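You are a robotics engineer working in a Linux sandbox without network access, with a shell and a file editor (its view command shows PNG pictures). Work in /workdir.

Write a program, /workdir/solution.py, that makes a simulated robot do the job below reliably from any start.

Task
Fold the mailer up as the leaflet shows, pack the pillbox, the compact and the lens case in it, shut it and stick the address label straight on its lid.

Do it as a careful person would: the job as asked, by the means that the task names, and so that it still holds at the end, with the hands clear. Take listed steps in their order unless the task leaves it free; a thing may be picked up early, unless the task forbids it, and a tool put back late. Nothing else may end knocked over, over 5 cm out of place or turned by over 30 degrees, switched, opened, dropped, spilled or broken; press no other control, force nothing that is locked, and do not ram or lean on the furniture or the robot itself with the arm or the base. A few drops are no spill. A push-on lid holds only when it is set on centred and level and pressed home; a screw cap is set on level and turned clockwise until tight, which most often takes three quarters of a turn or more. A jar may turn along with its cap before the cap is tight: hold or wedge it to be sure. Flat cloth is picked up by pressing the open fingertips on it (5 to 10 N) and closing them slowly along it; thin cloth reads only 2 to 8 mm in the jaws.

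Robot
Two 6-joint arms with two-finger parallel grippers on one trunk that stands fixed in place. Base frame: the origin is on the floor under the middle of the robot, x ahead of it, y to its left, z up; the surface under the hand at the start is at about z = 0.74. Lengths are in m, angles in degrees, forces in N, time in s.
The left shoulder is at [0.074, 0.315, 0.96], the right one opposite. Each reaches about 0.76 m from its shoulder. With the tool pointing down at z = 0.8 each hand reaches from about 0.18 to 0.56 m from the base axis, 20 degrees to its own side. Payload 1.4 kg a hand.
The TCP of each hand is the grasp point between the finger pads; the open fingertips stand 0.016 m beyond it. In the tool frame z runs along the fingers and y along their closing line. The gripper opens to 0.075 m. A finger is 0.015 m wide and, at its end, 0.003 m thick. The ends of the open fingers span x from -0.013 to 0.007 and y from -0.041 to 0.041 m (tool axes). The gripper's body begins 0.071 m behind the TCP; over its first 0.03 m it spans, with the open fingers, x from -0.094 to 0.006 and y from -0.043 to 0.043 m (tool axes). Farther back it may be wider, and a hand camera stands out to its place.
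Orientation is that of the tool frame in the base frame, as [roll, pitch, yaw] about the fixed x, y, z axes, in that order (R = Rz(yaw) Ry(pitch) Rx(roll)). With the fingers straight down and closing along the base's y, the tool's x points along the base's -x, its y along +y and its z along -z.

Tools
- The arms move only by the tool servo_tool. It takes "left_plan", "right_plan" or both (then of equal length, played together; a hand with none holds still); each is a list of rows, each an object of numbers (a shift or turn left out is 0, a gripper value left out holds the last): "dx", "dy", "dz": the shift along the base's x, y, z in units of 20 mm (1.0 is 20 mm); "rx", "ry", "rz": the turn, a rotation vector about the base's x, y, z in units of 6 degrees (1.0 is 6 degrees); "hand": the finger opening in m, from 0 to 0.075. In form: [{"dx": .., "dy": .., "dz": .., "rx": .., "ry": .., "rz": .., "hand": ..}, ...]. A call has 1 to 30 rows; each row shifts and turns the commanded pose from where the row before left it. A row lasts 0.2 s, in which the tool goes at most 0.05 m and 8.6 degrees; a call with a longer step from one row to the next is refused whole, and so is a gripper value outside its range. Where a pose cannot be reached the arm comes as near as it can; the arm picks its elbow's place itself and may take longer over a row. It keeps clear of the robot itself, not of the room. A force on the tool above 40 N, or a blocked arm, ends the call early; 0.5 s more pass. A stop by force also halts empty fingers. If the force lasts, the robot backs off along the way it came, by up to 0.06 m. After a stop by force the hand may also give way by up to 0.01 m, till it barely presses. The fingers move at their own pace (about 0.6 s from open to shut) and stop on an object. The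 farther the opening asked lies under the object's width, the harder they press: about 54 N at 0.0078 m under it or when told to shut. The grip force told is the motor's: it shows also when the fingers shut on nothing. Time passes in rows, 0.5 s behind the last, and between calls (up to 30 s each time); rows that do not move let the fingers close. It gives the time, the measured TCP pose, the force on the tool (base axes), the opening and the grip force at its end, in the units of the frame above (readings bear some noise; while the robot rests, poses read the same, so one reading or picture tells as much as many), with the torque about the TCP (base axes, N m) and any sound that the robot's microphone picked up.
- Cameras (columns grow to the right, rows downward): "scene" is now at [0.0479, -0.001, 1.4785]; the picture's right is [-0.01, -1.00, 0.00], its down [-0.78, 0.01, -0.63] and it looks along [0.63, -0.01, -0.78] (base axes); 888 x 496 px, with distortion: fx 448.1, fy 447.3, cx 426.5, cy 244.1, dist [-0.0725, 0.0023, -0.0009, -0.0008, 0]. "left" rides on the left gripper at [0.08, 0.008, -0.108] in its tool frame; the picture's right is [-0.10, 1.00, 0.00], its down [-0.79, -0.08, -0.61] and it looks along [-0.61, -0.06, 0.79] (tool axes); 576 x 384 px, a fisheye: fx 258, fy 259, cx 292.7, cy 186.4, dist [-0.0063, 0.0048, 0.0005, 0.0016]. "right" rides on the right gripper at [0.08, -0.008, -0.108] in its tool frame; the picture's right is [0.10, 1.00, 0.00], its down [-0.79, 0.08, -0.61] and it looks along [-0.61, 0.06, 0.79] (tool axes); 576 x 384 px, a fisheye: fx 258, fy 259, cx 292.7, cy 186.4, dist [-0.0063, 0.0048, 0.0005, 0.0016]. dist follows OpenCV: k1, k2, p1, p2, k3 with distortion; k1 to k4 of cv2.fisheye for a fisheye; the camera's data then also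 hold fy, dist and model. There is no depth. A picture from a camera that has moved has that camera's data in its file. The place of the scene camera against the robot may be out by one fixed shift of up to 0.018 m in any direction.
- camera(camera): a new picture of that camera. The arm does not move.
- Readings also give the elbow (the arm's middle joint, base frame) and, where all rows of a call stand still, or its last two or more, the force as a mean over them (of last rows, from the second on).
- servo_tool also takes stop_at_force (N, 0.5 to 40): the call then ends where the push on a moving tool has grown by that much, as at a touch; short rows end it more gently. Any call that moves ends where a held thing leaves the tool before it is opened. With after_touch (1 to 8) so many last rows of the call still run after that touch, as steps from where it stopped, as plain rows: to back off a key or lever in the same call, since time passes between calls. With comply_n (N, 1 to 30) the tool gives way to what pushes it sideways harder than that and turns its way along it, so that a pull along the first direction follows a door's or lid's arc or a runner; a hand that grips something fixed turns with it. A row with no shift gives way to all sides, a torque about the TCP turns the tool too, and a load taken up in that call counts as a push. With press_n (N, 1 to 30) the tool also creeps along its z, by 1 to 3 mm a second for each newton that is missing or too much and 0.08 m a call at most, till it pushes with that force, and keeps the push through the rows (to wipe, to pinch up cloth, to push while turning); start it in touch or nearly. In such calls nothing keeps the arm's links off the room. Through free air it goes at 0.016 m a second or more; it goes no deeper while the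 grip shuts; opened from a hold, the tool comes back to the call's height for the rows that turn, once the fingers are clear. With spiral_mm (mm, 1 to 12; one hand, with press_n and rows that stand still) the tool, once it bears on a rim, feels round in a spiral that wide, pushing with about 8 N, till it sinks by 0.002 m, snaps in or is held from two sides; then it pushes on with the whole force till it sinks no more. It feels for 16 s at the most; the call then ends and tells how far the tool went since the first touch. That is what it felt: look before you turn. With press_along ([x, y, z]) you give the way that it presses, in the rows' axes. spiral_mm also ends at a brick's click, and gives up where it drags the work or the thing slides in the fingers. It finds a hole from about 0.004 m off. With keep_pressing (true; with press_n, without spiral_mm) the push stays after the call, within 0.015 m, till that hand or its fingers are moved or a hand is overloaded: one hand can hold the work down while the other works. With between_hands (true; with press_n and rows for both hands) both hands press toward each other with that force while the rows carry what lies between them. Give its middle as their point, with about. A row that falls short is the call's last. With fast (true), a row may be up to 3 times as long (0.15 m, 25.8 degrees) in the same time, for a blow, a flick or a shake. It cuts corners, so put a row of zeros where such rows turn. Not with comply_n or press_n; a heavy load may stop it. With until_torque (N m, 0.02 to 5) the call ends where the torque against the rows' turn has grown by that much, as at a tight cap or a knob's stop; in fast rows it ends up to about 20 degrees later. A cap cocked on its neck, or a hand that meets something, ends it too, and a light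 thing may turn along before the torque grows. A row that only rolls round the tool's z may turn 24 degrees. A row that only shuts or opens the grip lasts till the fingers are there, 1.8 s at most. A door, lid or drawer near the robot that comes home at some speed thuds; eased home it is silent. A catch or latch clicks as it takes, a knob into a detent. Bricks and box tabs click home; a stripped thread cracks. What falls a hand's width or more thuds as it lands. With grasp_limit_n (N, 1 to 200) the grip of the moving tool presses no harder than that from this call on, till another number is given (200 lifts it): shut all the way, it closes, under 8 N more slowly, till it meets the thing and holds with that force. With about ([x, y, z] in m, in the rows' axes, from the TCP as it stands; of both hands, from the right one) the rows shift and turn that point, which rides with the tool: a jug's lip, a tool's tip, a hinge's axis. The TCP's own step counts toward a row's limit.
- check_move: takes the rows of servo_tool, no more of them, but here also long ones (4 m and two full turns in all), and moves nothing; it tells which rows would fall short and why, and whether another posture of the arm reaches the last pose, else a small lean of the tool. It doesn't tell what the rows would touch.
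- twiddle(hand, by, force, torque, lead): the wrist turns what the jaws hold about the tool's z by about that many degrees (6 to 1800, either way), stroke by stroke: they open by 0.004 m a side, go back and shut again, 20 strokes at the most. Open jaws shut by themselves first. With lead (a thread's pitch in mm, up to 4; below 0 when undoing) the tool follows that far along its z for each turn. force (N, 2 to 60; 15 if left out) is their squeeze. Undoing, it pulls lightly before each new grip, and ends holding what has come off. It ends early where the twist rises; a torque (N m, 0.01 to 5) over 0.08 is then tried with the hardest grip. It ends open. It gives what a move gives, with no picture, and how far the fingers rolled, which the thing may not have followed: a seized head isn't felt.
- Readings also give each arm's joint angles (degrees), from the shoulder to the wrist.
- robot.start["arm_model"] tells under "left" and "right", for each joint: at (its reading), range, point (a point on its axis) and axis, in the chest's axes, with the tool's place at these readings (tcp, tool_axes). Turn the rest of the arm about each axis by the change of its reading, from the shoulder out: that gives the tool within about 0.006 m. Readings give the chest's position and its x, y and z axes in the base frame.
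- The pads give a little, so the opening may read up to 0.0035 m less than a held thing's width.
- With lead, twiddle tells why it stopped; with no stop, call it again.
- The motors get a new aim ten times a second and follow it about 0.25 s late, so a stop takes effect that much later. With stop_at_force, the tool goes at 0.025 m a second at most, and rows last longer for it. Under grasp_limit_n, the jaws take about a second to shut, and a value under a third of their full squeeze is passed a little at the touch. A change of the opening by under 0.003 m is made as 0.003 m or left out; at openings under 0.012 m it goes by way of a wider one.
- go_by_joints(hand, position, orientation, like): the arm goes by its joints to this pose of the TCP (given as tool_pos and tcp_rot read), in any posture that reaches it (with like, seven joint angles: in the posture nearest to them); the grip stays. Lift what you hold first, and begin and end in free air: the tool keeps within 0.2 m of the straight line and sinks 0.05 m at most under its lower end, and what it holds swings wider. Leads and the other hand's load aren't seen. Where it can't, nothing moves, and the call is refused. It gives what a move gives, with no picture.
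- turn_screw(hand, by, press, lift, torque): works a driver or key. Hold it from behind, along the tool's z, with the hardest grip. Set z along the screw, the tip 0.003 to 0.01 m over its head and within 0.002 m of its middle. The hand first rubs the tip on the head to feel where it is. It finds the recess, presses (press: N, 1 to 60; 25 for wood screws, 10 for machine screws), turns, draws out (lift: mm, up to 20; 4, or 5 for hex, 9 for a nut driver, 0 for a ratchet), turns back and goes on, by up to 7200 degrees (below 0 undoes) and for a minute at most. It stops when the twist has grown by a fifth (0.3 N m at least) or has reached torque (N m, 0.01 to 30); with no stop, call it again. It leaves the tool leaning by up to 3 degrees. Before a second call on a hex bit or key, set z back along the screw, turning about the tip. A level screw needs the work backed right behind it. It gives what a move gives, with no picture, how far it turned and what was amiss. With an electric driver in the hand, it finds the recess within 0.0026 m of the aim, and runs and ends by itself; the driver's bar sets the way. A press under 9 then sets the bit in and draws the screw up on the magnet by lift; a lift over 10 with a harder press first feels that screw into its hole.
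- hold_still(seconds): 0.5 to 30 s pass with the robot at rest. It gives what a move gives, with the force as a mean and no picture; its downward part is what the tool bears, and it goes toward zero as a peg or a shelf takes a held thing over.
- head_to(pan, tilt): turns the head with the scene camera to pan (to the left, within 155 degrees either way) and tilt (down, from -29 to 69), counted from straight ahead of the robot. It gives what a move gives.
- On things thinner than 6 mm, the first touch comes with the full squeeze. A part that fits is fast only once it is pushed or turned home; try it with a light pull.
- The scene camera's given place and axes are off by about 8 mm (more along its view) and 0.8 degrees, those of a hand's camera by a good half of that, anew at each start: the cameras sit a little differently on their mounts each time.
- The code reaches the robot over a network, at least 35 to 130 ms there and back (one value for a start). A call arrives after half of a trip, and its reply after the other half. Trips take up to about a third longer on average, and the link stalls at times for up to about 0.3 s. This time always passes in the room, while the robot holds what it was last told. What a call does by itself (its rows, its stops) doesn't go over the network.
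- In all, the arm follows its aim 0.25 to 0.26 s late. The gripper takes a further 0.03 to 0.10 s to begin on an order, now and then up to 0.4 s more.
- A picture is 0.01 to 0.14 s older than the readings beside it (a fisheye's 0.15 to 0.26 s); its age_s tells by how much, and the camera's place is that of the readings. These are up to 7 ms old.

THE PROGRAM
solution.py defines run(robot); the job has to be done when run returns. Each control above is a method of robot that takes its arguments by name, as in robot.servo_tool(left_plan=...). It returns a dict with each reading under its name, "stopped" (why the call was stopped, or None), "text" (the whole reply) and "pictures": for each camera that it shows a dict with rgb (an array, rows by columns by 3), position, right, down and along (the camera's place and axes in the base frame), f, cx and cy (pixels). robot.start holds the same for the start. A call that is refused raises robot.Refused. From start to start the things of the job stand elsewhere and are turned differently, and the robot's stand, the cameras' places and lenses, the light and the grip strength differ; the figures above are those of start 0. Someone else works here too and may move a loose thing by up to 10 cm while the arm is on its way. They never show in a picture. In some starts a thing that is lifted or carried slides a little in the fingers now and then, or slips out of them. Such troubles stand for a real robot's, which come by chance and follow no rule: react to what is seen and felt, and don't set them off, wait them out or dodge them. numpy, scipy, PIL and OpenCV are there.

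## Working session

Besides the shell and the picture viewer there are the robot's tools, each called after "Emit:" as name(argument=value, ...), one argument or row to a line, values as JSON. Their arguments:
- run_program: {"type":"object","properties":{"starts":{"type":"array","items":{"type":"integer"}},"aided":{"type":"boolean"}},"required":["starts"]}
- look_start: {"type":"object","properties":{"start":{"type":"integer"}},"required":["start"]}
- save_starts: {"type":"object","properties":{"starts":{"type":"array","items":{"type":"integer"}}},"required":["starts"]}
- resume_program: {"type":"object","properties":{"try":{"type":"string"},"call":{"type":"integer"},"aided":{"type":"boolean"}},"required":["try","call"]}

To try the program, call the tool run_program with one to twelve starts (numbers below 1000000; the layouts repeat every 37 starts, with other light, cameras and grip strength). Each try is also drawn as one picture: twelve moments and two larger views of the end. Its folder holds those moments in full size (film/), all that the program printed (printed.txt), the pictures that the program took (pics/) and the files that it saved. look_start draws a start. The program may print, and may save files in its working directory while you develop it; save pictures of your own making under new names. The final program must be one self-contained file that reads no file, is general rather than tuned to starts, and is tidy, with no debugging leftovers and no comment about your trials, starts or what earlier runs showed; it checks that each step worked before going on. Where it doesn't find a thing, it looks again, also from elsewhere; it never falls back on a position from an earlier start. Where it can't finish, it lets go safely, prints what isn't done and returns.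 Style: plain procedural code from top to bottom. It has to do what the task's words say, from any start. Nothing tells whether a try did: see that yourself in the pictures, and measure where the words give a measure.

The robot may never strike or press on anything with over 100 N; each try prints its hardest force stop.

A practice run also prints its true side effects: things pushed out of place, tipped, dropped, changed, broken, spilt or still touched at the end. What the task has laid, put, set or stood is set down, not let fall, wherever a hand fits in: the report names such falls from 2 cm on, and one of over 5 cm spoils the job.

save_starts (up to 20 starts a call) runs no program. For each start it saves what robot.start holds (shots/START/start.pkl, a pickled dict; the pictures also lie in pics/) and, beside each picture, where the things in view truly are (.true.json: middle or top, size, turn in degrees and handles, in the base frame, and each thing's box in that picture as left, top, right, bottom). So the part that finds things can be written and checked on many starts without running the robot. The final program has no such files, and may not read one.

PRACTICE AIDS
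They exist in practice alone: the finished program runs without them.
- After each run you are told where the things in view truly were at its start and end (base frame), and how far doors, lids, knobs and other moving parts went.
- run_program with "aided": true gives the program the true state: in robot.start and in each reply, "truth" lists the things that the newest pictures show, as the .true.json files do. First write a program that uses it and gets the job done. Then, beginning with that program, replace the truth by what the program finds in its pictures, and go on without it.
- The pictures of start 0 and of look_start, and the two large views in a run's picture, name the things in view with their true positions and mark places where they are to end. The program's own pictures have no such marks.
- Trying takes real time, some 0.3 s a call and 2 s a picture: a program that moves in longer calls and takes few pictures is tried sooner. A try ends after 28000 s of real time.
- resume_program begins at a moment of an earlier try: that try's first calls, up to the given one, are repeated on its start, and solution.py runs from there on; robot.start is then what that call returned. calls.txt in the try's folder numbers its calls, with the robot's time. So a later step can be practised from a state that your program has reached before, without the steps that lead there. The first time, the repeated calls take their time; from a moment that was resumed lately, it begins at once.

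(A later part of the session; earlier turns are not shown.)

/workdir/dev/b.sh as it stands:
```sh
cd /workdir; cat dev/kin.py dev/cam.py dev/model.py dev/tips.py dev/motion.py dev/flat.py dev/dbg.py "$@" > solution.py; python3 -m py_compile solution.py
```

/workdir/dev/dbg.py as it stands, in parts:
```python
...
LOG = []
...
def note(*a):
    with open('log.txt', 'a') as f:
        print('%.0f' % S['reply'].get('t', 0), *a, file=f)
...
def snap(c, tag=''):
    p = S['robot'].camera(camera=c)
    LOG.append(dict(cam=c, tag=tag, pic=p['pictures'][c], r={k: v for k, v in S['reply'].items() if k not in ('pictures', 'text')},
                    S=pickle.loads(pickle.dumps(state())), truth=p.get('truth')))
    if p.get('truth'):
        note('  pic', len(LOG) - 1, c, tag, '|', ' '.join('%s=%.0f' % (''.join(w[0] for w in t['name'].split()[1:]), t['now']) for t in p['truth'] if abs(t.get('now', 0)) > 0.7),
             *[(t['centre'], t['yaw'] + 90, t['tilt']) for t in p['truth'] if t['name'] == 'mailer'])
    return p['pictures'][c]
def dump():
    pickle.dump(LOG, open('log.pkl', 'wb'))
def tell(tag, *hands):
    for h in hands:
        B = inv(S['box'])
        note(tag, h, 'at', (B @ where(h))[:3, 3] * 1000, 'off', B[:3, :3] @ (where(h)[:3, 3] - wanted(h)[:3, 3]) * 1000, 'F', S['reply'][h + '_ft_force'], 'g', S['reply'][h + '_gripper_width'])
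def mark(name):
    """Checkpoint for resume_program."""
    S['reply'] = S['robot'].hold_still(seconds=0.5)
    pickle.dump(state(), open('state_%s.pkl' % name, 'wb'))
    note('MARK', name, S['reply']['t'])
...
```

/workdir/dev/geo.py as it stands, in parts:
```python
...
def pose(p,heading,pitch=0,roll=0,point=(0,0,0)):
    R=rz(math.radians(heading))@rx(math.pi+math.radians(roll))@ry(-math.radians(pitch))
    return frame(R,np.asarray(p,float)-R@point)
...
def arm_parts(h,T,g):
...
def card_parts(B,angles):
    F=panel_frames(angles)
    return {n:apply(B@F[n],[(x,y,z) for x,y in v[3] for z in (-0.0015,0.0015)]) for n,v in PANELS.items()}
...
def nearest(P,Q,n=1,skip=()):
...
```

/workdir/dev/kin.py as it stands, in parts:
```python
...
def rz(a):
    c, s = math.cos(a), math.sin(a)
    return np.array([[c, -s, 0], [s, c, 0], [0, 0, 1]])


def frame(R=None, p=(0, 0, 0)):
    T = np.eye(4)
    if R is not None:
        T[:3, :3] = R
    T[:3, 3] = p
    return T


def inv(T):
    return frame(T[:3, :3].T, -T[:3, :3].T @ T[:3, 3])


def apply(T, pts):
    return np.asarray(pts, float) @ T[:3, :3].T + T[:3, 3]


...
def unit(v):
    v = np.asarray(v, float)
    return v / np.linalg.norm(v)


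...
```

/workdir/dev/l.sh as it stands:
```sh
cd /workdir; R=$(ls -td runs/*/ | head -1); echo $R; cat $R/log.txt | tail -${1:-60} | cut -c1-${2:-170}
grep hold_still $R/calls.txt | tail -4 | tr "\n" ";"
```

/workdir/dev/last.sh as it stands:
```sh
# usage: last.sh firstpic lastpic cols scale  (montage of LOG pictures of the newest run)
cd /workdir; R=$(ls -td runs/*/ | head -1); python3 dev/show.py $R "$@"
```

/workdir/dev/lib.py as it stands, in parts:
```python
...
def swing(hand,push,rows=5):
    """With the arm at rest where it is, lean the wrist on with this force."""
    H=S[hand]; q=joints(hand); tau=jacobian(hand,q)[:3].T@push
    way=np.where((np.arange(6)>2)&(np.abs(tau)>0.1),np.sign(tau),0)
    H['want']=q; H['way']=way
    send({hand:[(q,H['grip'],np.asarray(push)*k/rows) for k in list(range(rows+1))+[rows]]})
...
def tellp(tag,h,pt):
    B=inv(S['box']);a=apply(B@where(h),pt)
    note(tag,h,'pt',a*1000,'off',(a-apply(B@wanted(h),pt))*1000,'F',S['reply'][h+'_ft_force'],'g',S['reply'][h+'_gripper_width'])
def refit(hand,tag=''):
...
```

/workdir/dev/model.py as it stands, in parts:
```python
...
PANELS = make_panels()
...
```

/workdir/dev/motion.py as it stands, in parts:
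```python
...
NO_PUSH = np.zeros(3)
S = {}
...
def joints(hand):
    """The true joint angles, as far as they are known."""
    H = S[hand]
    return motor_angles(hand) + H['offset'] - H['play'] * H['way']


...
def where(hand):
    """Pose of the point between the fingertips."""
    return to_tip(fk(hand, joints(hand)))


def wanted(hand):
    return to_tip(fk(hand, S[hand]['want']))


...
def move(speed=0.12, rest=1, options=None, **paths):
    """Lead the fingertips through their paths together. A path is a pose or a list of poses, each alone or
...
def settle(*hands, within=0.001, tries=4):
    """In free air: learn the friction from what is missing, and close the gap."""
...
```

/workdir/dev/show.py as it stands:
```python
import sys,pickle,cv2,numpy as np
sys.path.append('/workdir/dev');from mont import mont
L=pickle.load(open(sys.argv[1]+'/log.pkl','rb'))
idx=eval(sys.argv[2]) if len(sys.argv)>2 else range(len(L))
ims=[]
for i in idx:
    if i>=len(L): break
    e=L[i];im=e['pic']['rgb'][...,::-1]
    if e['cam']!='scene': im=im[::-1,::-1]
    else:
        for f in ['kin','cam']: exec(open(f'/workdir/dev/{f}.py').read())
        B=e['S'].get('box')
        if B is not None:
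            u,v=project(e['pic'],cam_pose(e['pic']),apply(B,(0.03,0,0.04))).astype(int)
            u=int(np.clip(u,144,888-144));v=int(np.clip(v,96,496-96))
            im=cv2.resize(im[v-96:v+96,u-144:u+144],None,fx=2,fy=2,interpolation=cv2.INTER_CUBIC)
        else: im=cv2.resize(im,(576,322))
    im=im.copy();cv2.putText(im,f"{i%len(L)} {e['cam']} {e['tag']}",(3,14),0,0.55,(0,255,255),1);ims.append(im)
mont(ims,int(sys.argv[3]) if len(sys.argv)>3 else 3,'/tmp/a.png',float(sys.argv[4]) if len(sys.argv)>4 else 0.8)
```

Emit:
resume_program(
  try="016_start0",
  call=78,
  aided=true,
)

```text
start 0: the program ran to its end; ended at 209 s after 39 calls; force stops 0; side effects: lp box is still touched; picture: runs/018_start0/film.png
truly, at the start (base frame, m): mailer middle [0.463, 0.016, 0.741], turned -89.0 degrees; pillbox middle [0.403, 0.433, 0.759], turned 62.0 degrees; mailer inside top [0.467, 0.016, 0.743], turned -89.0 degrees; compact middle [0.474, 0.395, 0.758], turned 62.0 degrees; lens case middle [0.544, 0.357, 0.758], turned 62.0 degrees; address label middle [0.436, -0.342, 0.815], turned -82.0 degrees; label feeder middle [0.474, -0.336, 0.777], turned -82.0 degrees; mailer right inner wall middle [0.466, -0.173, 0.741], turned to 0.0 degrees (shut 90.0, open 0.0); mailer right wall top middle [0.465, -0.139, 0.741], turned to 0.0 degrees (shut 90.0, open 0.0); mailer right front ear middle [0.378, -0.095, 0.741], turned to -0.0 degrees (shut 90.0, open 0.0); lost property board middle [0.478, 0.392, 0.745], turned 62.0 degrees; mailer right outer wall middle [0.465, -0.104, 0.741], turned to -0.0 degrees (shut 90.0, open 0.0)
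truly, at the end (base frame, m): mailer middle [0.382, 0.016, 0.741], turned -81.0 degrees; mailer inside top [0.386, 0.017, 0.743], turned -81.0 degrees; compact middle [0.474, 0.395, 0.758], turned 62.0 degrees; address label middle [0.436, -0.342, 0.815], turned -82.0 degrees; mailer front wall middle [0.296, 0.003, 0.741], turned to -0.0 degrees (shut 90.0, open 0.0); mailer left front ear middle [0.28, 0.111, 0.742], turned to 0.0 degrees (shut 90.0, open 0.0); mailer left outer wall middle [0.364, 0.135, 0.742], turned to 0.0 degrees (shut 90.0, open 0.0); mailer right front ear middle [0.314, -0.106, 0.742], turned to 0.6 degrees (shut 90.0, open 0.0); mailer right outer wall middle [0.401, -0.102, 0.742], turned to -0.0 degrees (shut 90.0, open 0.0); mailer left wall top middle [0.358, 0.169, 0.742], turned to -0.0 degrees (shut 90.0, open 0.0); mailer right wall top middle [0.407, -0.137, 0.742], turned to 0.0 degrees (shut 90.0, open 0.0); mailer back wall middle [0.469, 0.03, 0.742], turned to -0.0 degrees (shut 90.0, open 0.0); mailer left back ear middle [0.451, 0.139, 0.742], turned to 0.0 degrees (shut 90.0, open 0.0); mailer left inner wall middle [0.353, 0.203, 0.742], turned to -0.0 degrees (shut 90.0, open 0.0); mailer right inner wall middle [0.412, -0.17, 0.742], turned to -0.0 degrees (shut 90.0, open 0.0); mailer right back ear middle [0.485, -0.079, 0.742], turned to 0.0 degrees (shut 90.0, open 0.0)
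truly, parts that move: mailer right inner wall turns from 90 (shut) to 0 (open) degrees: 0 at the start, 0 to 0 on the way, -0 at the end; mailer right wall top turns from 90 (shut) to 0 (open) degrees: 0 at the start, 0 to 0 on the way, 0 at the end; mailer right front ear turns from 90 (shut) to 0 (open) degrees: -0 at the start, -0 to 0.6 on the way, 0.6 at the end; mailer right outer wall turns from 90 (shut) to 0 (open) degrees: -0 at the start, -0 to -0 on the way, -0 at the end; mailer left outer wall turns from 90 (shut) to 0 (open) degrees: 0 at the start, 0 to 0 on the way, 0 at the end; mailer left back ear turns from 90 (shut) to 0 (open) degrees: 0 at the start, 0 to 0 on the way, 0 at the end; mailer left wall top turns from 90 (shut) to 0 (open) degrees: 0 at the start, 0 to 0 on the way, -0 at the end; mailer back wall turns from 90 (shut) to 0 (open) degrees: 0 at the start, 0 to 0 on the way, -0 at the end
```

```bash
cd /workdir; sh dev/l.sh 70 ; sh dev/last.sh "[1,5,9,11,12,13]" 3 0.8
```

```text
runs/018_start0/
136 hold left at [-44.   37.1   3.5] off [-4.   2.1  2. ] F [2.7, 1.1, 20.3] g 0.0
147 out right pt [-129.8  -67.3  -14.1] off [-1.8 -2.3 -0.1] F [3.3, 2.8, -6.3] g 0.075
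148 in right pt [-116.5  -65.   -14.9] off [-6.5 -0.  -0.9] F [-6.5, -3.1, 3.7] g 0.075
148   pic 0 right  |  ([0.378, 0.016, 0.741], 6.0, 0)
151 push 30 right pt [-116.4  -69.5    3.6] off [-18.2  -4.5  -9.5] F [4.1, 5.0, -7.0] g 0.075
151   pic 1 right  | fw=9 ([0.378, 0.016, 0.741], 6.0, 0)
153 back right pt [-116.   -68.1  -14.9] off [-12.5  -3.1  -2.9] F [-7.9, -3.9, 3.0] g 0.075
153   pic 2 right  |  ([0.378, 0.016, 0.741], 6.0, 0)
156 push 50 right pt [-111.9  -74.6   12.3] off [-23.7  -9.6 -16. ] F [3.8, 5.4, -8.4] g 0.075
156   pic 3 right  | fw=13 ([0.381, 0.016, 0.741], 8.0, 0)
160 back right pt [-112.3  -67.4  -14.4] off [-8.8 -2.4 -2.4] F [-5.9, -3.1, 3.5] g 0.075
160   pic 4 right  |  ([0.381, 0.016, 0.741], 8.0, 0)
164 push 70 right pt [-77.6 -64.2  39.2] off [-3.2  0.8 -0.9] F [-6.7, -3.9, 1.8] g 0.075
164   pic 5 right  |  ([0.382, 0.017, 0.741], 9.0, 0)
169 back right pt [-102.6  -63.9    2.8] off [ 0.9  1.1 14.8] F [-9.4, -9.1, 21.3] g 0.0747
169   pic 6 right  |  ([0.382, 0.017, 0.741], 9.0, 0)
176 push 90 right pt [-61.7 -63.9  46.7] off [-3.2  1.1 -0.3] F [-8.4, -4.8, 0.8] g 0.075
176   pic 7 right  |  ([0.382, 0.017, 0.741], 9.0, 0)
182 back right pt [-102.2  -64.5    5. ] off [-0.8  0.5  0.2] F [-4.7, -3.0, 3.5] g 0.075
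182   pic 8 right  |  ([0.382, 0.017, 0.741], 9.0, 0)
189 push 110 right pt [-45.1 -64.3  43.5] off [-2.8  0.7 -0.7] F [-8.1, -3.7, 1.2] g 0.075
189   pic 9 right  |  ([0.382, 0.017, 0.741], 9.0, 0)
195 back right pt [-96.2 -65.2  20.1] off [-2.4 -0.2 -0.9] F [-5.2, -4.8, 3.6] g 0.075
195   pic 10 right  |  ([0.382, 0.017, 0.741], 9.0, 0)
202 push 130 right pt [-28.6 -63.   36.6] off [-0.8  2.   0.6] F [-6.5, -3.4, 2.4] g 0.075
202   pic 11 right  |  ([0.382, 0.016, 0.741], 9.0, 0)
208 back right pt [-83.9 -64.8  32.5] off [-2.2  0.2 -2.2] F [1.5, -0.5, 4.9] g 0.075
208   pic 12 right  |  ([0.382, 0.016, 0.741], 9.0, 0)
208   pic 13 scene  |  ([0.382, 0.016, 0.741], 9.0, 0)
209 MARK lift 209.4
41 69.2 s hold_still;60 99.5 s hold_still;78 130.0 s hold_still;117 209.4 s hold_still;
```

```bash
cd /workdir; python3 - <<'E'
import pickle
for r in ('014','016','018'):
    L=pickle.load(open(f'runs/{r}_start0/log.pkl','rb'))
    print(r,[(i,e['r']['right_grip_force'],e['r']['right_gripper_width']) for i,e in enumerate(L)])
E
python3 dev/show.py runs/018_start0 "[0,1,3]" 3 1.0; python3 - <<'E'
import pickle,cv2,numpy as np
L=pickle.load(open('/workdir/runs/018_start0/log.pkl','rb'))
ims=[cv2.resize((255*(L[i]['pic']['rgb'][::-1,::-1,::-1]/255)**0.6).astype(np.uint8)[140:260,170:290],None,fx=4,fy=4,interpolation=cv2.INTER_CUBIC) for i in (0,1,3)]
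cv2.imwrite('/tmp/a.png',np.hstack(ims))
E
```

```text
014 [(0, 1.3, 0.06), (1, 0.7, 0.0602), (2, 0.4, 0.0602), (3, 0.0, 0.06), (4, 0.1, 0.06), (5, 1.0, 0.0602), (6, 1.9, 0.0602), (7, 2.0, 0.0602), (8, 1.8, 0.0602), (9, 0.2, 0.06), (10, 1.1, 0.0602), (11, 1.2, 0.0602), (12, 1.0, 0.0602), (13, 0.8, 0.0602), (14, 0.3, 0.06), (15, 0.2, 0.06), (16, 0.3, 0.06), (17, 0.0, 0.06), (18, 0.1, 0.06), (19, 0.1, 0.06), (20, 0.1, 0.06)]
016 [(0, 0.0, 0.075), (1, 0.1, 0.075), (2, 0.2, 0.075), (3, 0.0, 0.075), (4, 0.0, 0.075), (5, 0.1, 0.075), (6, 0.1, 0.075), (7, 0.1, 0.075), (8, 0.6, 0.075), (9, 0.1, 0.075), (10, 0.4, 0.075), (11, 0.4, 0.075), (12, 0.0, 0.075)]
018 [(0, 0.0, 0.075), (1, 0.1, 0.075), (2, 0.1, 0.075), (3, 0.6, 0.075), (4, 0.0, 0.075), (5, 0.1, 0.075), (6, 0.0, 0.0747), (7, 0.0, 0.075), (8, 0.0, 0.075), (9, 0.0, 0.075), (10, 0.1, 0.075), (11, 0.0, 0.075), (12, 0.1, 0.075), (13, 0.1, 0.075)]
```

View /tmp/a.png

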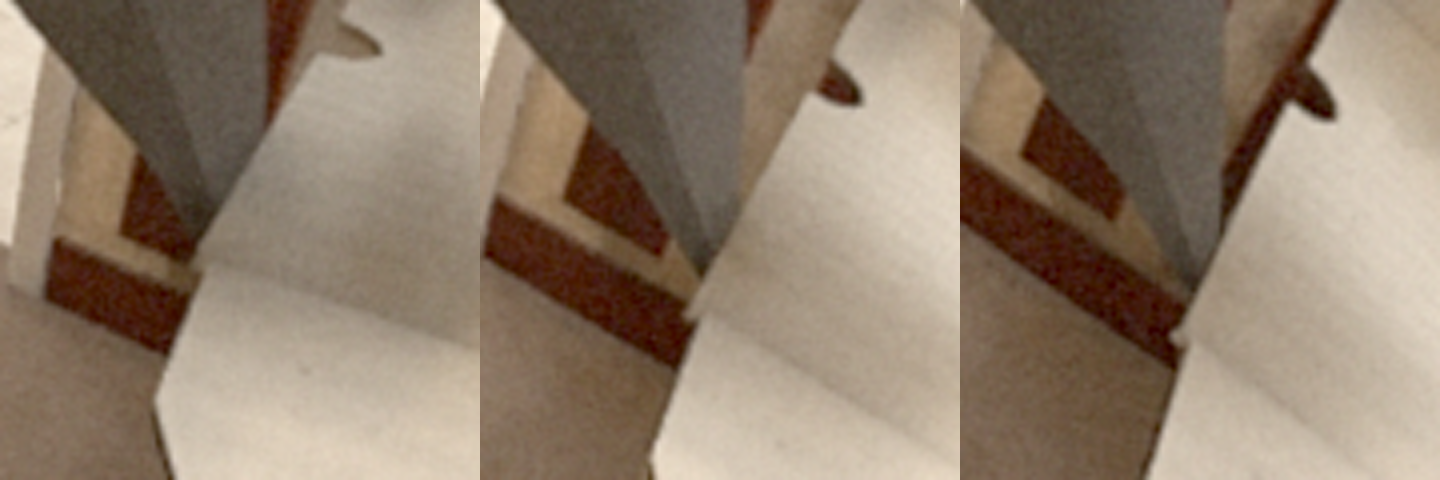

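```bash
cd /workdir; sed -i "s/'g',S\['reply'\]\[h+'_gripper_width'\])/'g',S['reply'][h+'_gripper_width'],S['reply'][h+'_grip_force'])/" dev/lib.py dev/dbg.py; cat > dev/t9.py <<'E'
exec(open('/workdir/dev/geo.py').read())
B=frame(rz(0.1),(0.371,0.0225,0.7415))
Lh,q,m=arm_parts('left',B@pose((0.0,0.02,0.0015),55,35,0),0.04);print(np.degrees(q))
w=0.03
for x,z,roll,th in ((-0.128,-0.015,20,0),(-0.112,0.003,25,10),(-0.09,0.003,30,35),(-0.08,0.02,30,50),(-0.06,0.04,10,90),(-0.03,0.033,-10,130)):
    R,q,m=arm_parts('right',B@pose((x,-0.045,z),270,25,roll,(0.002,w/2,0)),w)
    C=card_parts(B,{'front':th})
    print(th,np.degrees(q),nearest(Lh,R),nearest(Lh,C,1,('floor',)),nearest(R,C,1,('front',)),R['rail'].min(0)*1000)
E
python3 dev/t9.py
cat > dev/exp7.py <<'E'
FROM='016_start0/state_over'
def work():
    B=S['box']
    T=wanted('left');up=lambda T,d:frame(None,d)@T
    hold=lambda z:B@pose((0.003,0.02,z),55,35,0)
    move(left=[(None,None,NO_PUSH),(up(T,(0,0,0.02)),0.04),hold(0.02)],speed=0.06);settle('left')
    move(left=[hold(0.0015),(None,None,(0,0,-16))],speed=0.03);tell('hold','left')
    w=0.03;pt=(0.002,w/2,0)
    f=lambda x,z,roll:B@pose((x,-0.045,z),270,25,roll,pt)
    move(right=[(f(-0.128,0.06,18),0.065),f(-0.128,0.02,18),(f(-0.128,0.02,18),w)],speed=0.08)
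    w=0.05;pt=(0.002,w/2,0)
    move(right=[(f(-0.128,0.02,20),w),f(-0.128,-0.013,20)],speed=0.04);settle('right');tellp('out','right',pt)
    move(right=(f(-0.113,-0.013,20),None,(4,0,1)),speed=0.02);tellp('in','right',pt);snap('right')
    for x,z,roll in ((-0.112,-0.008,22),(-0.11,-0.003,25),(-0.107,0.002,28),(-0.10,0.003,30),(-0.09,0.003,30)):
        move(right=(f(x,z,roll),None,(4,0,1.5)),speed=0.02);tellp('ramp','right',pt);snap('right')
    mark('ramp')
    g=lambda a,r=0.04:f(-0.0565-r*math.cos(math.radians(a))-0.002*math.sin(math.radians(a)),r*math.sin(math.radians(a))-0.002*math.cos(math.radians(a)),max(-10,min(30,85-a)))
    last=40
    for top in (50,70,90,110,130):
        move(right=[(g(a),None,(2,0,0)) for a in range(last,top+1,10)],speed=0.03);tellp('push %d'%top,'right',pt)
        snap('right')
        last=max(10,top-60)
        move(right=[(g(a),None,NO_PUSH) for a in range(top,last-1,-10)],speed=0.04);tellp('back','right',pt)
        snap('right')
    snap('scene')
    mark('lift')
E
sh dev/b.sh dev/lib.py dev/exp7.py
```

```text
[-30.   43.2 100.2  36.1  35.   89.1]
0 [ 57.6  24.4 146.4 -22.4  -1.  -42.4] [(56.6, 'f-3', 'rail')] [(25.8, 'f+1', 'back')] [(28.2, 'f-1', 'right front ear')] [163.9 -94.1 787.7]
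10 [ 57.5  21.1 146.9 -22.7   2.2 -44.6] [(52.8, 'f-3', 'f-3')] [(25.8, 'f+1', 'back')] [(26.9, 'f+1', 'right front ear')] [169.2 -93.2 800.5]
35 [ 56.3  23.6 146.8 -28.5   4.7 -47.8] [(42.2, 'f-3', 'f-3')] [(25.8, 'f+1', 'back')] [(16.2, 'f+2', 'right front ear')] [181.2 -91.7 794.8]
50 [ 54.7  20.  144.9 -23.1   3.7 -49.1] [(37.5, 'rail', 'f-3')] [(25.8, 'f+1', 'back')] [(18.1, 'f+2', 'right front ear')] [191.2 -90.7 811.8]
90 [ 44.1  22.6 123.5  10.5 -13.5 -51. ] [(13.0, 'rail', 'f-3')] [(19.4, 'f-2', 'front')] [(23.3, 'f+1', 'right front ear')] [254.5 -85.7 851.8]
130 [ 36.   41.1  94.1  39.9 -26.4 -56.3] [(0.0, 'f+3', 'f-2')] [(0.0, 'f-1', 'front')] [(23.8, 'f-0', 'floor')] [328.9 -79.1 839.5]
```

Emit:
resume_program(
  try="016_start0",
  call=78,
  aided=true,
)

```text
start 0: the program ran to its end; ended at 146 s after 7 calls; force stops 0; side effects: lp box is still touched; picture: runs/019_start0/film.png
truly, at the start (base frame, m): mailer middle [0.463, 0.016, 0.741], turned -89.0 degrees; pillbox middle [0.403, 0.433, 0.759], turned 62.0 degrees; mailer inside top [0.467, 0.016, 0.743], turned -89.0 degrees; compact middle [0.474, 0.395, 0.758], turned 62.0 degrees; lens case middle [0.544, 0.357, 0.758], turned 62.0 degrees; address label middle [0.436, -0.342, 0.815], turned -82.0 degrees; label feeder middle [0.474, -0.336, 0.777], turned -82.0 degrees; mailer right inner wall middle [0.466, -0.173, 0.741], turned to 0.0 degrees (shut 90.0, open 0.0); mailer right wall top middle [0.465, -0.139, 0.741], turned to 0.0 degrees (shut 90.0, open 0.0); mailer right front ear middle [0.378, -0.095, 0.741], turned to -0.0 degrees (shut 90.0, open 0.0); lost property board middle [0.478, 0.392, 0.745], turned 62.0 degrees; mailer right outer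 wall middle [0.465, -0.104, 0.741], turned to -0.0 degrees (shut 90.0, open 0.0)
truly, at the end (base frame, m): mailer middle [0.381, 0.017, 0.741], turned -84.0 degrees; mailer inside top [0.384, 0.018, 0.743], turned -84.0 degrees; lens case middle [0.544, 0.357, 0.758], turned 62.0 degrees; address label middle [0.436, -0.342, 0.815], turned -82.0 degrees; mailer front wall middle [0.293, 0.009, 0.742], turned to 0.0 degrees (shut 90.0, open 0.0); mailer right front ear middle [0.305, -0.101, 0.742], turned to 0.0 degrees (shut 90.0, open 0.0); mailer back wall middle [0.468, 0.026, 0.741], turned to 0.0 degrees (shut 90.0, open 0.0); mailer left outer wall middle [0.369, 0.137, 0.742], turned to 0.0 degrees (shut 90.0, open 0.0); mailer left back ear middle [0.456, 0.135, 0.742], turned to 0.0 degrees (shut 90.0, open 0.0); mailer left front ear middle [0.284, 0.118, 0.742], turned to 0.0 degrees (shut 90.0, open 0.0); mailer left wall top middle [0.366, 0.171, 0.742], turned to -0.0 degrees (shut 90.0, open 0.0); mailer right outer wall middle [0.392, -0.102, 0.741], turned to -0.0 degrees (shut 90.0, open 0.0); mailer left inner wall middle [0.362, 0.205, 0.742], turned to -0.0 degrees (shut 90.0, open 0.0); mailer right back ear middle [0.477, -0.084, 0.742], turned to 0.0 degrees (shut 90.0, open 0.0); mailer right wall top middle [0.395, -0.137, 0.741], turned to 0.0 degrees (shut 90.0, open 0.0); mailer lid middle [0.554, 0.034, 0.741], turned to 0.0 degrees (shut 90.0, open 0.0)
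truly, parts that move: mailer right inner wall turns from 90 (shut) to 0 (open) degrees: 0 at the start, 0 to 0 on the way, 0 at the end; mailer right wall top turns from 90 (shut) to 0 (open) degrees: 0 at the start, 0 to 0 on the way, 0 at the end; mailer right front ear turns from 90 (shut) to 0 (open) degrees: -0 at the start, -0 to -0 on the way, 0 at the end; mailer right outer wall turns from 90 (shut) to 0 (open) degrees: -0 at the start, -0 to -0 on the way, -0 at the end; mailer left outer wall turns from 90 (shut) to 0 (open) degrees: 0 at the start, 0 to 0 on the way, 0 at the end; mailer left back ear turns from 90 (shut) to 0 (open) degrees: 0 at the start, 0 to 0 on the way, 0 at the end; mailer left wall top turns from 90 (shut) to 0 (open) degrees: 0 at the start, 0 to 0 on the way, -0 at the end; mailer back wall turns from 90 (shut) to 0 (open) degrees: 0 at the start, 0 to 0 on the way, 0 at the end
```

```bash
cd /workdir; sh dev/l.sh 70 ; sh dev/last.sh "[3,5,10,14,15,16]" 3 0.8
```

```text
runs/019_start0/
140 hold left at [ 0.8 22.8  3.2] off [-2.2  2.8  1.7] F [-0.2, -0.4, 20.7] g 0.0395
146 SAID right hand out of reach, approached as far as the arm can: row 26 (row 26: the arm would meet the robot's body; short by 0.011 m and 0.0 degrees)
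146 FAILED right hand out of reach, approached as far as the arm can: r
41 69.2 s hold_still;60 99.5 s hold_still;78 130.0 s hold_still;Traceback (most recent call last):
  File "/workdir/dev/show.py", line 19, in <module>
    mont(ims,int(sys.argv[3]) if len(sys.argv)>3 else 3,'/tmp/a.png',float(sys.argv[4]) if len(sys.argv)>4 else 0.8)
    ~~~~^^^^^^^^^^^^^^^^^^^^^^^^^^^^^^^^^^^^^^^^^^^^^^^^^^^^^^^^^^^^^^^^^^^^^^^^^^^^^^^^^^^^^^^^^^^^^^^^^^^^^^^^^^^^
  File "/workdir/dev/mont.py", line 4, in mont
    H=max(i.shape[0] for i in ims);W=max(i.shape[1] for i in ims)
ValueError: max() iterable argument is empty
```

```bash
cd /workdir; cat > dev/exp8.py <<'E'
FROM='008_start0/state_cal'
def pry(h,edge,heading,s,pitch,roll,F,L,lifts,w=0.06,gap=0.004):
    """s: which finger (+1/-1) is at the edge."""
    B=S['box'];pt=(0.005,s*w/2,0);note('TRY',edge,pitch,roll,F)
    out=rz(math.radians(heading))@(0,-s,0);d=-B[:3,:3]@out
    f=lambda o,z:B@pose(np.r_[edge,z]+out*o,heading,pitch,s*roll,pt)
    move(**{h:[(f(gap,0.05),w,NO_PUSH),f(gap,0.006)]},speed=0.08)
    dx=gap-(apply(inv(B)@where(h),pt)-np.r_[edge,0])@out
    move(**{h:f(gap+dx/2,-0.005)},speed=0.01);tellp('table',h,pt)
    swing(h,d*2.0);tellp('edge',h,pt)
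    swing(h,d*F+(0,0,-0.5));tellp('edge',h,pt)
    H=S[h];H['want']=joints(h)
    T=wanted(h)
    for z in lifts:
        z/=1000
        move(**{h:(frame(None,d*(L-math.sqrt(L*L-z*z))+(0,0,z))@T,None,d*F+(0,0,0.5*min(z/0.005,1)))},speed=0.01);tellp('lift',h,pt)
        snap(h)
        if (where(h)-wanted(h))[:3,3]@d>0.012: break
    move(**{h:(frame(None,(0,0,0.02))@wanted(h),None,NO_PUSH)});snap(h,'after')
def work():
    B=S['box']
    hold=lambda z:B@pose((-0.0,0.02,z),70,30,0)
    move(left=[(hold(0.1),0.06),hold(0.02)]);settle('left')
    move(left=[hold(0.0015),(None,None,(0,0,-20))],speed=0.03);tell('hold','left')
    move(right=B@pose((0,-0.2,0.15),180))
    pry('right',(0,-0.2215),180,-1,10,6,3,0.09,(4,8,14,20,28,36,44))
    pry('right',(0,-0.2215),180,-1,10,6,6,0.075,(8,16,24,32,40,48))
    move(right=B@pose((-0.1,-0.12,0.1),240))
    pry('right',(-0.1195,-0.05),270,1,25,6,8,0.063,(3,6,9,12,16,20,25))
    snap('scene')
    mark('lift')
E
sh dev/b.sh dev/lib.py dev/exp8.py
```

```text
(no output)
```

Emit:
resume_program(
  try="008_start0",
  call=41,
  aided=true,
)

```text
start 0: the program ran to its end; ended at 144 s after 56 calls; force stops 0; side effects: lp box is still touched; picture: runs/020_start0/film.png
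truly, at the start (base frame, m): mailer middle [0.463, 0.016, 0.741], turned -89.0 degrees; pillbox middle [0.403, 0.433, 0.759], turned 62.0 degrees; mailer inside top [0.467, 0.016, 0.743], turned -89.0 degrees; compact middle [0.474, 0.395, 0.758], turned 62.0 degrees; lens case middle [0.544, 0.357, 0.758], turned 62.0 degrees; address label middle [0.436, -0.342, 0.815], turned -82.0 degrees; label feeder middle [0.474, -0.336, 0.777], turned -82.0 degrees; mailer right inner wall middle [0.466, -0.173, 0.741], turned to 0.0 degrees (shut 90.0, open 0.0); mailer right wall top middle [0.465, -0.139, 0.741], turned to 0.0 degrees (shut 90.0, open 0.0); mailer right front ear middle [0.378, -0.095, 0.741], turned to -0.0 degrees (shut 90.0, open 0.0); lost property board middle [0.478, 0.392, 0.745], turned 62.0 degrees; mailer right outer wall middle [0.465, -0.104, 0.741], turned to -0.0 degrees (shut 90.0, open 0.0)
truly, at the end (base frame, m): mailer middle [0.463, 0.016, 0.741], turned -89.0 degrees; pillbox middle [0.403, 0.433, 0.759], turned 62.0 degrees; mailer inside top [0.467, 0.016, 0.743], turned -89.0 degrees; compact middle [0.474, 0.395, 0.758], turned 62.0 degrees; lens case middle [0.544, 0.357, 0.758], turned 62.0 degrees; address label middle [0.436, -0.342, 0.815], turned -82.0 degrees; mailer back wall middle [0.551, 0.017, 0.741], turned to 0.0 degrees (shut 90.0, open 0.0); mailer left outer wall middle [0.461, 0.136, 0.742], turned to 0.0 degrees (shut 90.0, open 0.0); mailer front wall middle [0.376, 0.014, 0.742], turned to 0.0 degrees (shut 90.0, open 0.0); mailer right front ear middle [0.378, -0.095, 0.742], turned to 0.0 degrees (shut 90.0, open 0.0); mailer right outer wall middle [0.465, -0.104, 0.742], turned to 0.0 degrees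 (shut 90.0, open 0.0); mailer left back ear middle [0.548, 0.127, 0.742], turned to 0.0 degrees (shut 90.0, open 0.0); mailer left front ear middle [0.375, 0.124, 0.742], turned to 0.0 degrees (shut 90.0, open 0.0); mailer left wall top middle [0.461, 0.171, 0.742], turned to -0.0 degrees (shut 90.0, open 0.0); mailer right wall top middle [0.466, -0.139, 0.742], turned to 12.2 degrees (shut 90.0, open 0.0); mailer right inner wall middle [0.466, -0.173, 0.749], turned to -0.9 degrees (shut 90.0, open 0.0)
truly, parts that move: mailer right inner wall turns from 90 (shut) to 0 (open) degrees: 0 at the start, -1 to 14.8 on the way, -0.9 at the end; mailer right wall top turns from 90 (shut) to 0 (open) degrees: 0 at the start, -0.3 to 36 on the way, 12.2 at the end; mailer right front ear turns from 90 (shut) to 0 (open) degrees: -0 at the start, -0 to -0 on the way, 0 at the end; mailer right outer wall turns from 90 (shut) to 0 (open) degrees: -0 at the start, -0 to 11.9 on the way, 0 at the end; mailer left inner wall turns from 90 (shut) to 0 (open) degrees: 0 at the start, 0 to 0 on the way, -0 at the end; mailer left front ear turns from 90 (shut) to 0 (open) degrees: -0 at the start, -0 to -0 on the way, 0 at the end; mailer left wall top turns from 90 (shut) to 0 (open) degrees: 0 at the start, 0 to 0 on the way, -0 at the end; mailer left outer wall turns from 90 (shut) to 0 (open) degrees: -0 at the start, -0 to -0 on the way, 0 at the end
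```

```bash
cd /workdir; sh dev/l.sh 80 | sed 's/ *(\[0.*//; s/ F \[[^]]*\]//'
```

```text
runs/020_start0/
81 hold left at [-0.9 21.3  1.3] off [-0.9  1.3 -0.2] g 0.06
84 TRY (0, -0.2215) 10 6 3
89 table right pt [  -2.8 -224.    -1.7] off [-2.8  2.5  3.3] g 0.06 0.1
91 edge right pt [  -3.4 -221.8   -1.7] off [-0.6  2.1  0.1] g 0.06 0.5
93 edge right pt [  -3.1 -218.3   -1.8] off [ 0.3  3.5 -0.1] g 0.0602 0.4
94 lift right pt [  -3.2 -218.     4.5] off [-0.1  0.2  2.3] g 0.0602 1.6
94   pic 0 right  | row=2
96 lift right pt [  -3.1 -218.3    9.2] off [ 0.  -0.3  2.9] g 0.0602 1.8
96   pic 1 right  | riw=1 rwt=2 row=3
98 lift right pt [  -2.8 -217.9   14.2] off [ 0.3 -0.7  1.9] g 0.0602 1.3
98   pic 2 right  | riw=2 rwt=3 row=4
99 lift right pt [  -3.  -216.4   20.4] off [ 0.2 -0.3  2.2] g 0.0602 1.5
99   pic 3 right  | riw=4 rwt=4 row=6
101 lift right pt [  -3.  -214.5   28.5] off [ 0.2 -0.7  2.2] g 0.0602 0.9
101   pic 4 right  | riw=6 rwt=6 row=8
103 lift right pt [  -2.9 -212.6   35.1] off [ 0.2 -1.8  0.9] g 0.0602 0.7
103   pic 5 right  | riw=7 rwt=7 row=10
105 lift right pt [  -2.8 -209.6   43. ] off [ 0.3 -2.7  0.7] g 0.0602 1.0
105   pic 6 right  | riw=8 rwt=9 row=12
106   pic 7 right after |
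106 TRY (0, -0.2215) 10 6 6
110 table right pt [  -2.4 -224.7   -2. ] off [-2.4  1.2  3. ] g 0.06 0.0
112 edge right pt [  -2.9 -222.5   -1.8] off [-0.5  2.2  0.3] g 0.06 1.2
114 edge right pt [  -2.7 -217.3   -1.5] off [0.1 5.3 0.2] g 0.0605 2.4
116 lift right pt [  -2.6 -216.9    8.7] off [ 0.2 -0.1  2.2] g 0.0605 2.4
116   pic 8 right  | riw=2 rwt=2 row=3
118 lift right pt [  -2.6 -216.    16.6] off [ 0.2 -0.4  2.1] g 0.0605 2.9
118   pic 9 right  | riw=5 rwt=5 row=3
120 lift right pt [  -2.7 -213.4   26.3] off [ 0.  -0.1  3.8] g 0.0605 2.6
120   pic 10 right  | riw=8 rwt=9 row=4
122 lift right pt [  -2.3 -209.8   33.8] off [0.4 0.3 3.3] g 0.0605 2.6
122   pic 11 right  | riw=12 rwt=12 row=5
124 lift right pt [  -2.4 -204.3   44. ] off [0.4 1.4 5.6] g 0.0605 2.7
124   pic 12 right  | riw=15 rwt=18 row=6
126 lift right pt [  -2.3 -193.3   52.8] off [0.4 6.6 6.3] g 0.0602 1.6
126   pic 13 right  | riw=15 rwt=36 row=2
127   pic 14 right after | riw=-1 rwt=12
130 TRY (-0.1195, -0.05) 25 6 8
135 table right pt [-126.7  -48.3   18. ] off [-5.2  1.7 23. ] g 0.059 0.1
137 edge right pt [-124.9  -49.4   19.7] off [ 1.8 -1.1  1.7] g 0.0595 0.1
139 edge right pt [-86.8 -47.5  25.6] off [38.2  1.9  5.8] g 0.0597 0.0
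141 lift right pt [-35.1 -41.5  57.5] off [51.6  6.  29. ] g 0.06 0.0
141   pic 15 right  | rwt=12
142   pic 16 right after | rwt=12 riw=-1
142   pic 17 scene  | rwt=12 riw=-1
144 MARK lift 143.6
41 69.2 s hold_still;97 143.6 s hold_still;
```

```bash
cd /workdir; cat > dev/t10.py <<'E'
exec(open('/workdir/dev/geo.py').read())
import json,glob
lay={}
for s in range(37):
    T={}
    for f in glob.glob(f'shots/{s}/pics/*.true.json'):
        d=json.load(open(f))
        for t in (d if isinstance(d,list) else d.get('things',d.get('truth'))): T[t['name']]=t
    lay[s]=T
pickle.dump(lay,open('dev/lay.pkl','wb'))
print(lay[0].keys());print(lay[0]['lost property board'],lay[0]['label feeder'])
ims=[];k=190
def px(p): p=np.asarray(p);return np.stack([(0.65-p[...,1])*k,(0.95-p[...,0])*k],-1).astype(np.int32)
for s,T in lay.items():
    im=np.full((int(0.85*k),int(1.3*k),3),255,np.uint8)
    for n,col in (('lost property board',(200,100,0)),('label feeder',(0,0,0)),('address label',(0,0,255)),('pillbox',(255,0,0)),('compact',(200,0,255)),('lens case',(0,160,0))):
        if n in T:
            t=T[n];a,b=t['size'][:2];c=apply(frame(rz(np.radians(t['yaw'])),t['centre']),[(x*a/2,y*b/2,0) for x,y in ((1,1),(1,-1),(-1,-1),(-1,1))]);cv2.polylines(im,[px(c)],True,col,1)
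    if 'mailer' in T:
        t=T['mailer'];B=frame(rz(np.radians(t['yaw']+90)),t['centre'])
        for v in PANELS.values(): cv2.polylines(im,[px(apply(B,[(x,y,0) for x,y in v[3]]))],True,(60,120,180),1)
    for y in (0.3,-0.3): cv2.circle(im,tuple(map(int,px((0.06,y)))),int(0.5*k),(220,220,220),1)
    cv2.drawMarker(im,tuple(map(int,px((0.4,0)))),(0,0,255),0,8)
    cv2.putText(im,str(s),(2,12),0,0.45,(0,0,0),1);ims.append(cv2.copyMakeBorder(im,0,1,0,1,0))
ims+=[ims[0]*0]*5
cv2.imwrite('/tmp/a.png',np.vstack([np.hstack(ims[i:i+7]) for i in range(0,42,7)]))
E
python3 dev/t10.py
```

```text
dict_keys(['mailer', 'pillbox', 'mailer inside', 'compact', 'lens case', 'address label', 'label feeder', 'mailer right inner wall', 'mailer right wall top', 'mailer right front ear', 'lost property board', 'mailer right outer wall'])
{'name': 'lost property board', 'centre': [0.478, 0.392, 0.745], 'size': [0.13, 0.25, 0.01], 'yaw': 62.0, 'tilt': 0, 'foot_top_z': [0.74, 0.75], 'box': [230, 158, 306, 264]} {'name': 'label feeder', 'centre': [0.474, -0.336, 0.777], 'size': [0.12, 0.118, 0.075], 'yaw': -82.0, 'tilt': 0, 'foot_top_z': [0.74, 0.815], 'box': [14, 207, 64, 261]}
```

View /tmp/a.png

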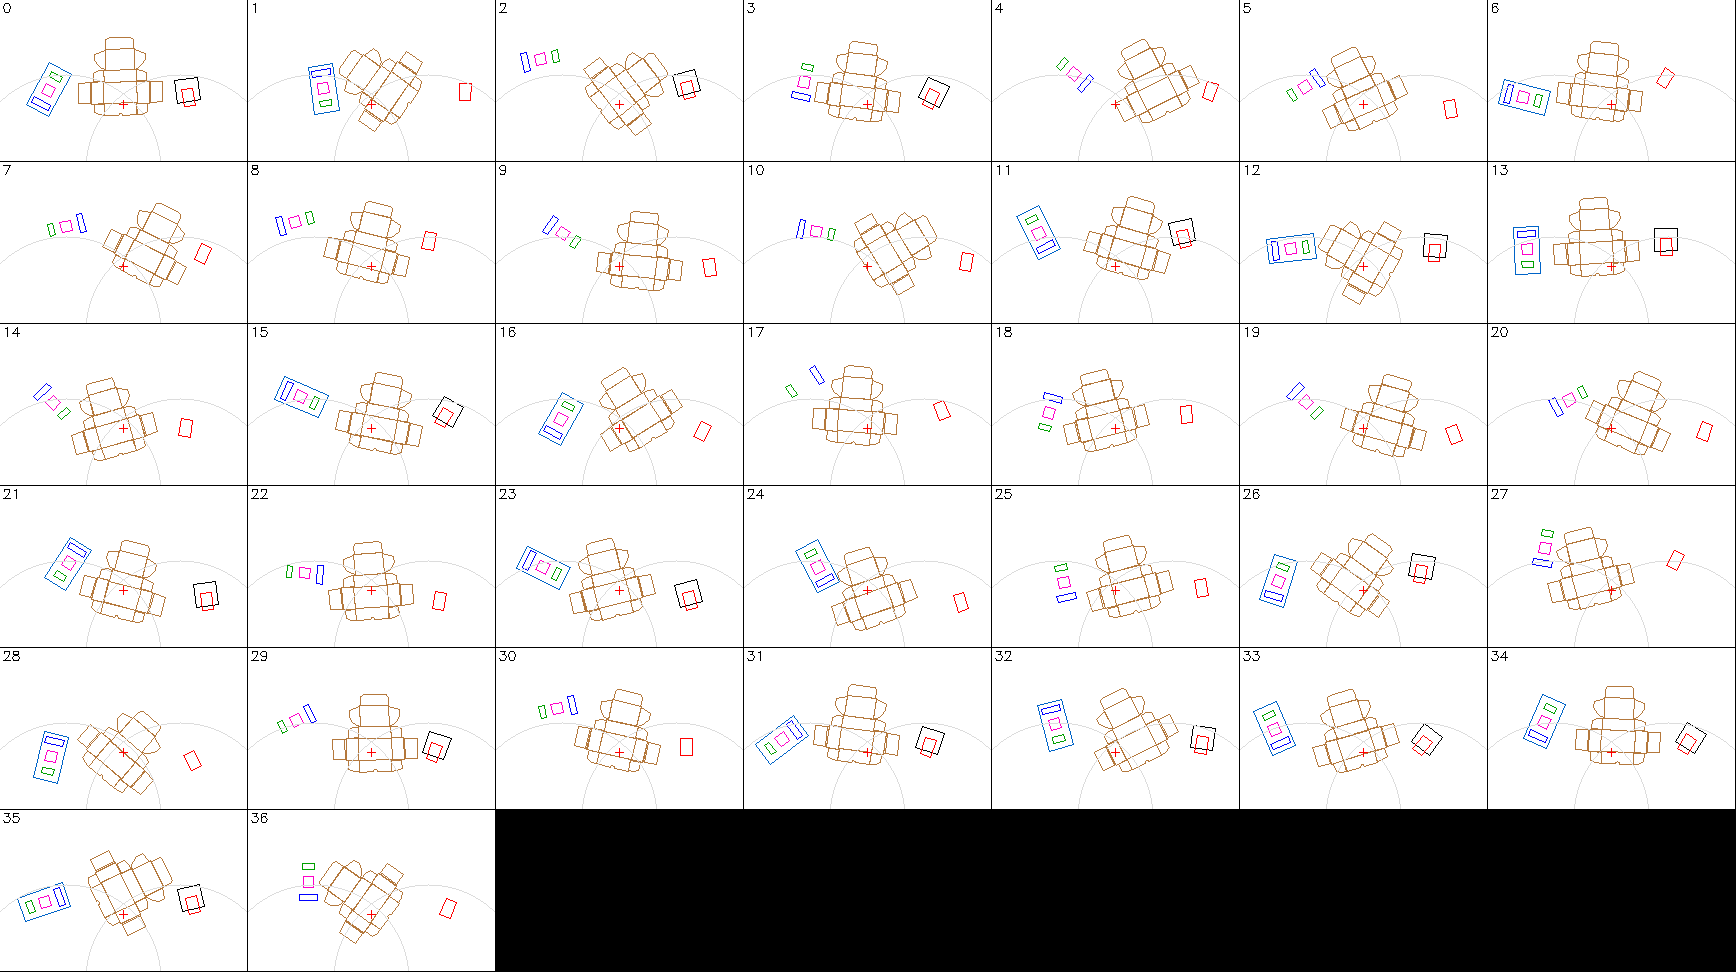

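```bash
cd /workdir; cat > dev/exp9.py <<'E'
FROM='008_start0/state_cal'
exec(open('/workdir/dev/exp8.py').read().split('def work')[0].split('\n',1)[1])
def tb():
    m=[t for t in LOG[-1]['truth'] if t['name']=='mailer'][0]
    return np.array(m['centre'][:2]+[m['yaw']])
def work():
    B=S['box'];h='left'
    for F,g,pitch,speed,moves in ((8,0.06,20,0.03,[(-0.05,0),(0,0.04),(0.04,-0.04)]),(3,0.0,20,0.08,[(-0.04,0),(0,0.04),(0.04,-0.04)]),(8,0.06,45,0.1,[(-0.04,0),(0,0.04),(0.02,-0.04)])):
        note('DRAG',F,g,pitch,speed)
        hold=lambda z:B@pose((0.0,0.0,z),140,pitch,0)
        move(left=[(hold(0.05),g),hold(0.015)])
        move(left=[hold(0.002),(None,None,(0,0,-F))],speed=0.03)
        snap(h)
        for d in moves:
            a=tb();p=where(h)[:3,3];d=np.r_[d,0]
            f=unit(d)*0.5*F+(0,0,-F)
            move(left=[(None,None,f),frame(None,d)@wanted(h),(None,None,(0,0,-F))],speed=speed)
            snap(h);note('finger',(where(h)[:3,3]-p)*1000,'card',(tb()-a)*(1000,1000,1))
        move(left=[(None,None,NO_PUSH),frame(None,(0,0,0.08))@wanted(h)])
        B=refit(h)
    mark('drag')
    hold=lambda z:B@pose((0.085,0.0,z),110,35,0)
    move(left=[(hold(0.06),0.06),hold(0.015)]);settle('left')
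    move(left=[hold(0.002),(None,None,(0,0,-20))],speed=0.03);tell('hold','left')
    move(right=B@pose((-0.1,-0.12,0.1),240))
    pry('right',(-0.1195,-0.025),270,1,20,6,10,0.063,(3,6,9,12,16,20,25,30,35,40))
    snap('scene')
    mark('lift')
E
sh dev/b.sh dev/lib.py dev/exp9.py
```

```text
(no output)
```

Emit:
resume_program(
  try="008_start0",
  call=41,
  aided=true,
)

```text
start 0: the program ran to its end; ended at 133 s after 45 calls; force stops 0; side effects: lp box is still touched; lp box front is still touched; lp box back is still touched; picture: runs/021_start0/film.png
truly, at the start (base frame, m): mailer middle [0.463, 0.016, 0.741], turned -89.0 degrees; pillbox middle [0.403, 0.433, 0.759], turned 62.0 degrees; mailer inside top [0.467, 0.016, 0.743], turned -89.0 degrees; compact middle [0.474, 0.395, 0.758], turned 62.0 degrees; lens case middle [0.544, 0.357, 0.758], turned 62.0 degrees; address label middle [0.436, -0.342, 0.815], turned -82.0 degrees; label feeder middle [0.474, -0.336, 0.777], turned -82.0 degrees; mailer right inner wall middle [0.466, -0.173, 0.741], turned to 0.0 degrees (shut 90.0, open 0.0); mailer right wall top middle [0.465, -0.139, 0.741], turned to 0.0 degrees (shut 90.0, open 0.0); mailer right front ear middle [0.378, -0.095, 0.741], turned to -0.0 degrees (shut 90.0, open 0.0); lost property board middle [0.478, 0.392, 0.745], turned 62.0 degrees; mailer right outer wall middle [0.465, -0.104, 0.741], turned to -0.0 degrees (shut 90.0, open 0.0)
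truly, at the end (base frame, m): mailer middle [0.454, 0.006, 0.742], turned -89.0 degrees; pillbox middle [0.403, 0.433, 0.759], turned 62.0 degrees; mailer inside top [0.458, 0.006, 0.743], turned -89.0 degrees; address label middle [0.436, -0.342, 0.815], turned -82.0 degrees; mailer back wall middle [0.543, 0.008, 0.741], turned to 0.0 degrees (shut 90.0, open 0.0); mailer front wall middle [0.367, 0.005, 0.742], turned to 0.1 degrees (shut 90.0, open 0.0); mailer right front ear middle [0.369, -0.105, 0.742], turned to 0.0 degrees (shut 90.0, open 0.0); mailer lid middle [0.629, 0.009, 0.741], turned to 0.0 degrees (shut 90.0, open 0.0); mailer left back ear middle [0.539, 0.118, 0.742], turned to 0.0 degrees (shut 90.0, open 0.0); mailer right back ear middle [0.543, -0.102, 0.742], turned to 0.0 degrees (shut 90.0, open 0.0); mailer left lid wing middle [0.628, 0.109, 0.742], turned to 0.0 degrees (shut 90.0, open 0.0); mailer right outer wall middle [0.456, -0.114, 0.742], turned to 0.0 degrees (shut 90.0, open 0.0); mailer left outer wall middle [0.453, 0.126, 0.742], turned to 0.0 degrees (shut 90.0, open 0.0); mailer left front ear middle [0.366, 0.115, 0.742], turned to 0.0 degrees (shut 90.0, open 0.0); mailer right lid wing middle [0.631, -0.091, 0.742], turned to 0.0 degrees (shut 90.0, open 0.0); mailer right wall top middle [0.457, -0.148, 0.742], turned to -0.0 degrees (shut 90.0, open 0.0)
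truly, parts that move: mailer right inner wall turns from 90 (shut) to 0 (open) degrees: 0 at the start, 0 to 0 on the way, 0 at the end; mailer right wall top turns from 90 (shut) to 0 (open) degrees: 0 at the start, 0 to 0 on the way, -0 at the end; mailer right front ear turns from 90 (shut) to 0 (open) degrees: -0 at the start, -0 to -0 on the way, 0 at the end; mailer right outer wall turns from 90 (shut) to 0 (open) degrees: -0 at the start, -0 to -0 on the way, 0 at the end; mailer left inner wall turns from 90 (shut) to 0 (open) degrees: 0 at the start, 0 to 0 on the way, 0 at the end; mailer left front ear turns from 90 (shut) to 0 (open) degrees: -0 at the start, -0 to -0 on the way, 0 at the end; mailer left wall top turns from 90 (shut) to 0 (open) degrees: 0 at the start, 0 to 0 on the way, -0 at the end; mailer left outer wall turns from 90 (shut) to 0 (open) degrees: -0 at the start, -0 to -0 on the way, 0 at the end
```

```bash
cd /workdir; sh dev/l.sh 80 | grep -v "pic.*left" | sed 's/ F \[[^]]*\]//'
```

```text
runs/021_start0/
69 DRAG 8 0.06 20 0.03
79 finger [-49.8   3.4  -0.6] card [-34.   2.  -1.]
82 finger [-5.4 32.1 -0.2] card [-4. 22. -2.]
85 finger [ 48.7 -36.2   0.6] card [ 33. -25.   2.]
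87 fit 262 0.94 [450.   20.4 740.7] [-0.   0.4 -0. ]
87 DRAG 3 0.0 20 0.08
93 finger [-35.3   2.5  -0.5] card [-14.   1.   0.]
95 finger [-5.3 33.2 -0.4] card [-3. 13. -2.]
97 finger [ 47.1 -33.6   0.8] card [ 15. -11.   1.]
99 fit 266 0.92 [446.9  23.8 741.3] [ 0.2  0.5 -0.5]
99 DRAG 8 0.06 45 0.1
105 finger [-42.5   8.4  -0.9] card [-13.   3.   1.]
107 finger [-2.1 45.  -0.2] card [0. 0. 0.]
109 finger [ 33.  -53.7   0.8] card [  9. -12.   1.]
111 fit 304 0.97 [445.7  11.2 739. ] [0.2 0.4 1.4]
112 MARK drag 112.3
121 hold left at [81.9  4.1 -1.9] off [-3.1  4.1 -3.9] g 0.0597
124 TRY (-0.1195, -0.025) 20 6 10
130 table right pt [-126.1  -28.6   -0.4] off [-3.8 -3.6  4.6] g 0.06 0.1
132 edge right pt [-118.5  -28.9    0.3] off [ 7.6 -0.4  0.7] g 0.06 0.6
133 SAID right hand out of reach, approached as far as the arm can: row 4 (row 4: the arm would meet the other arm; short by 0.012 m and 2.0 degrees)
133 FAILED right hand out of reach, approached as far as the arm can: r
41 69.2 s hold_still;75 112.3 s hold_still;
```

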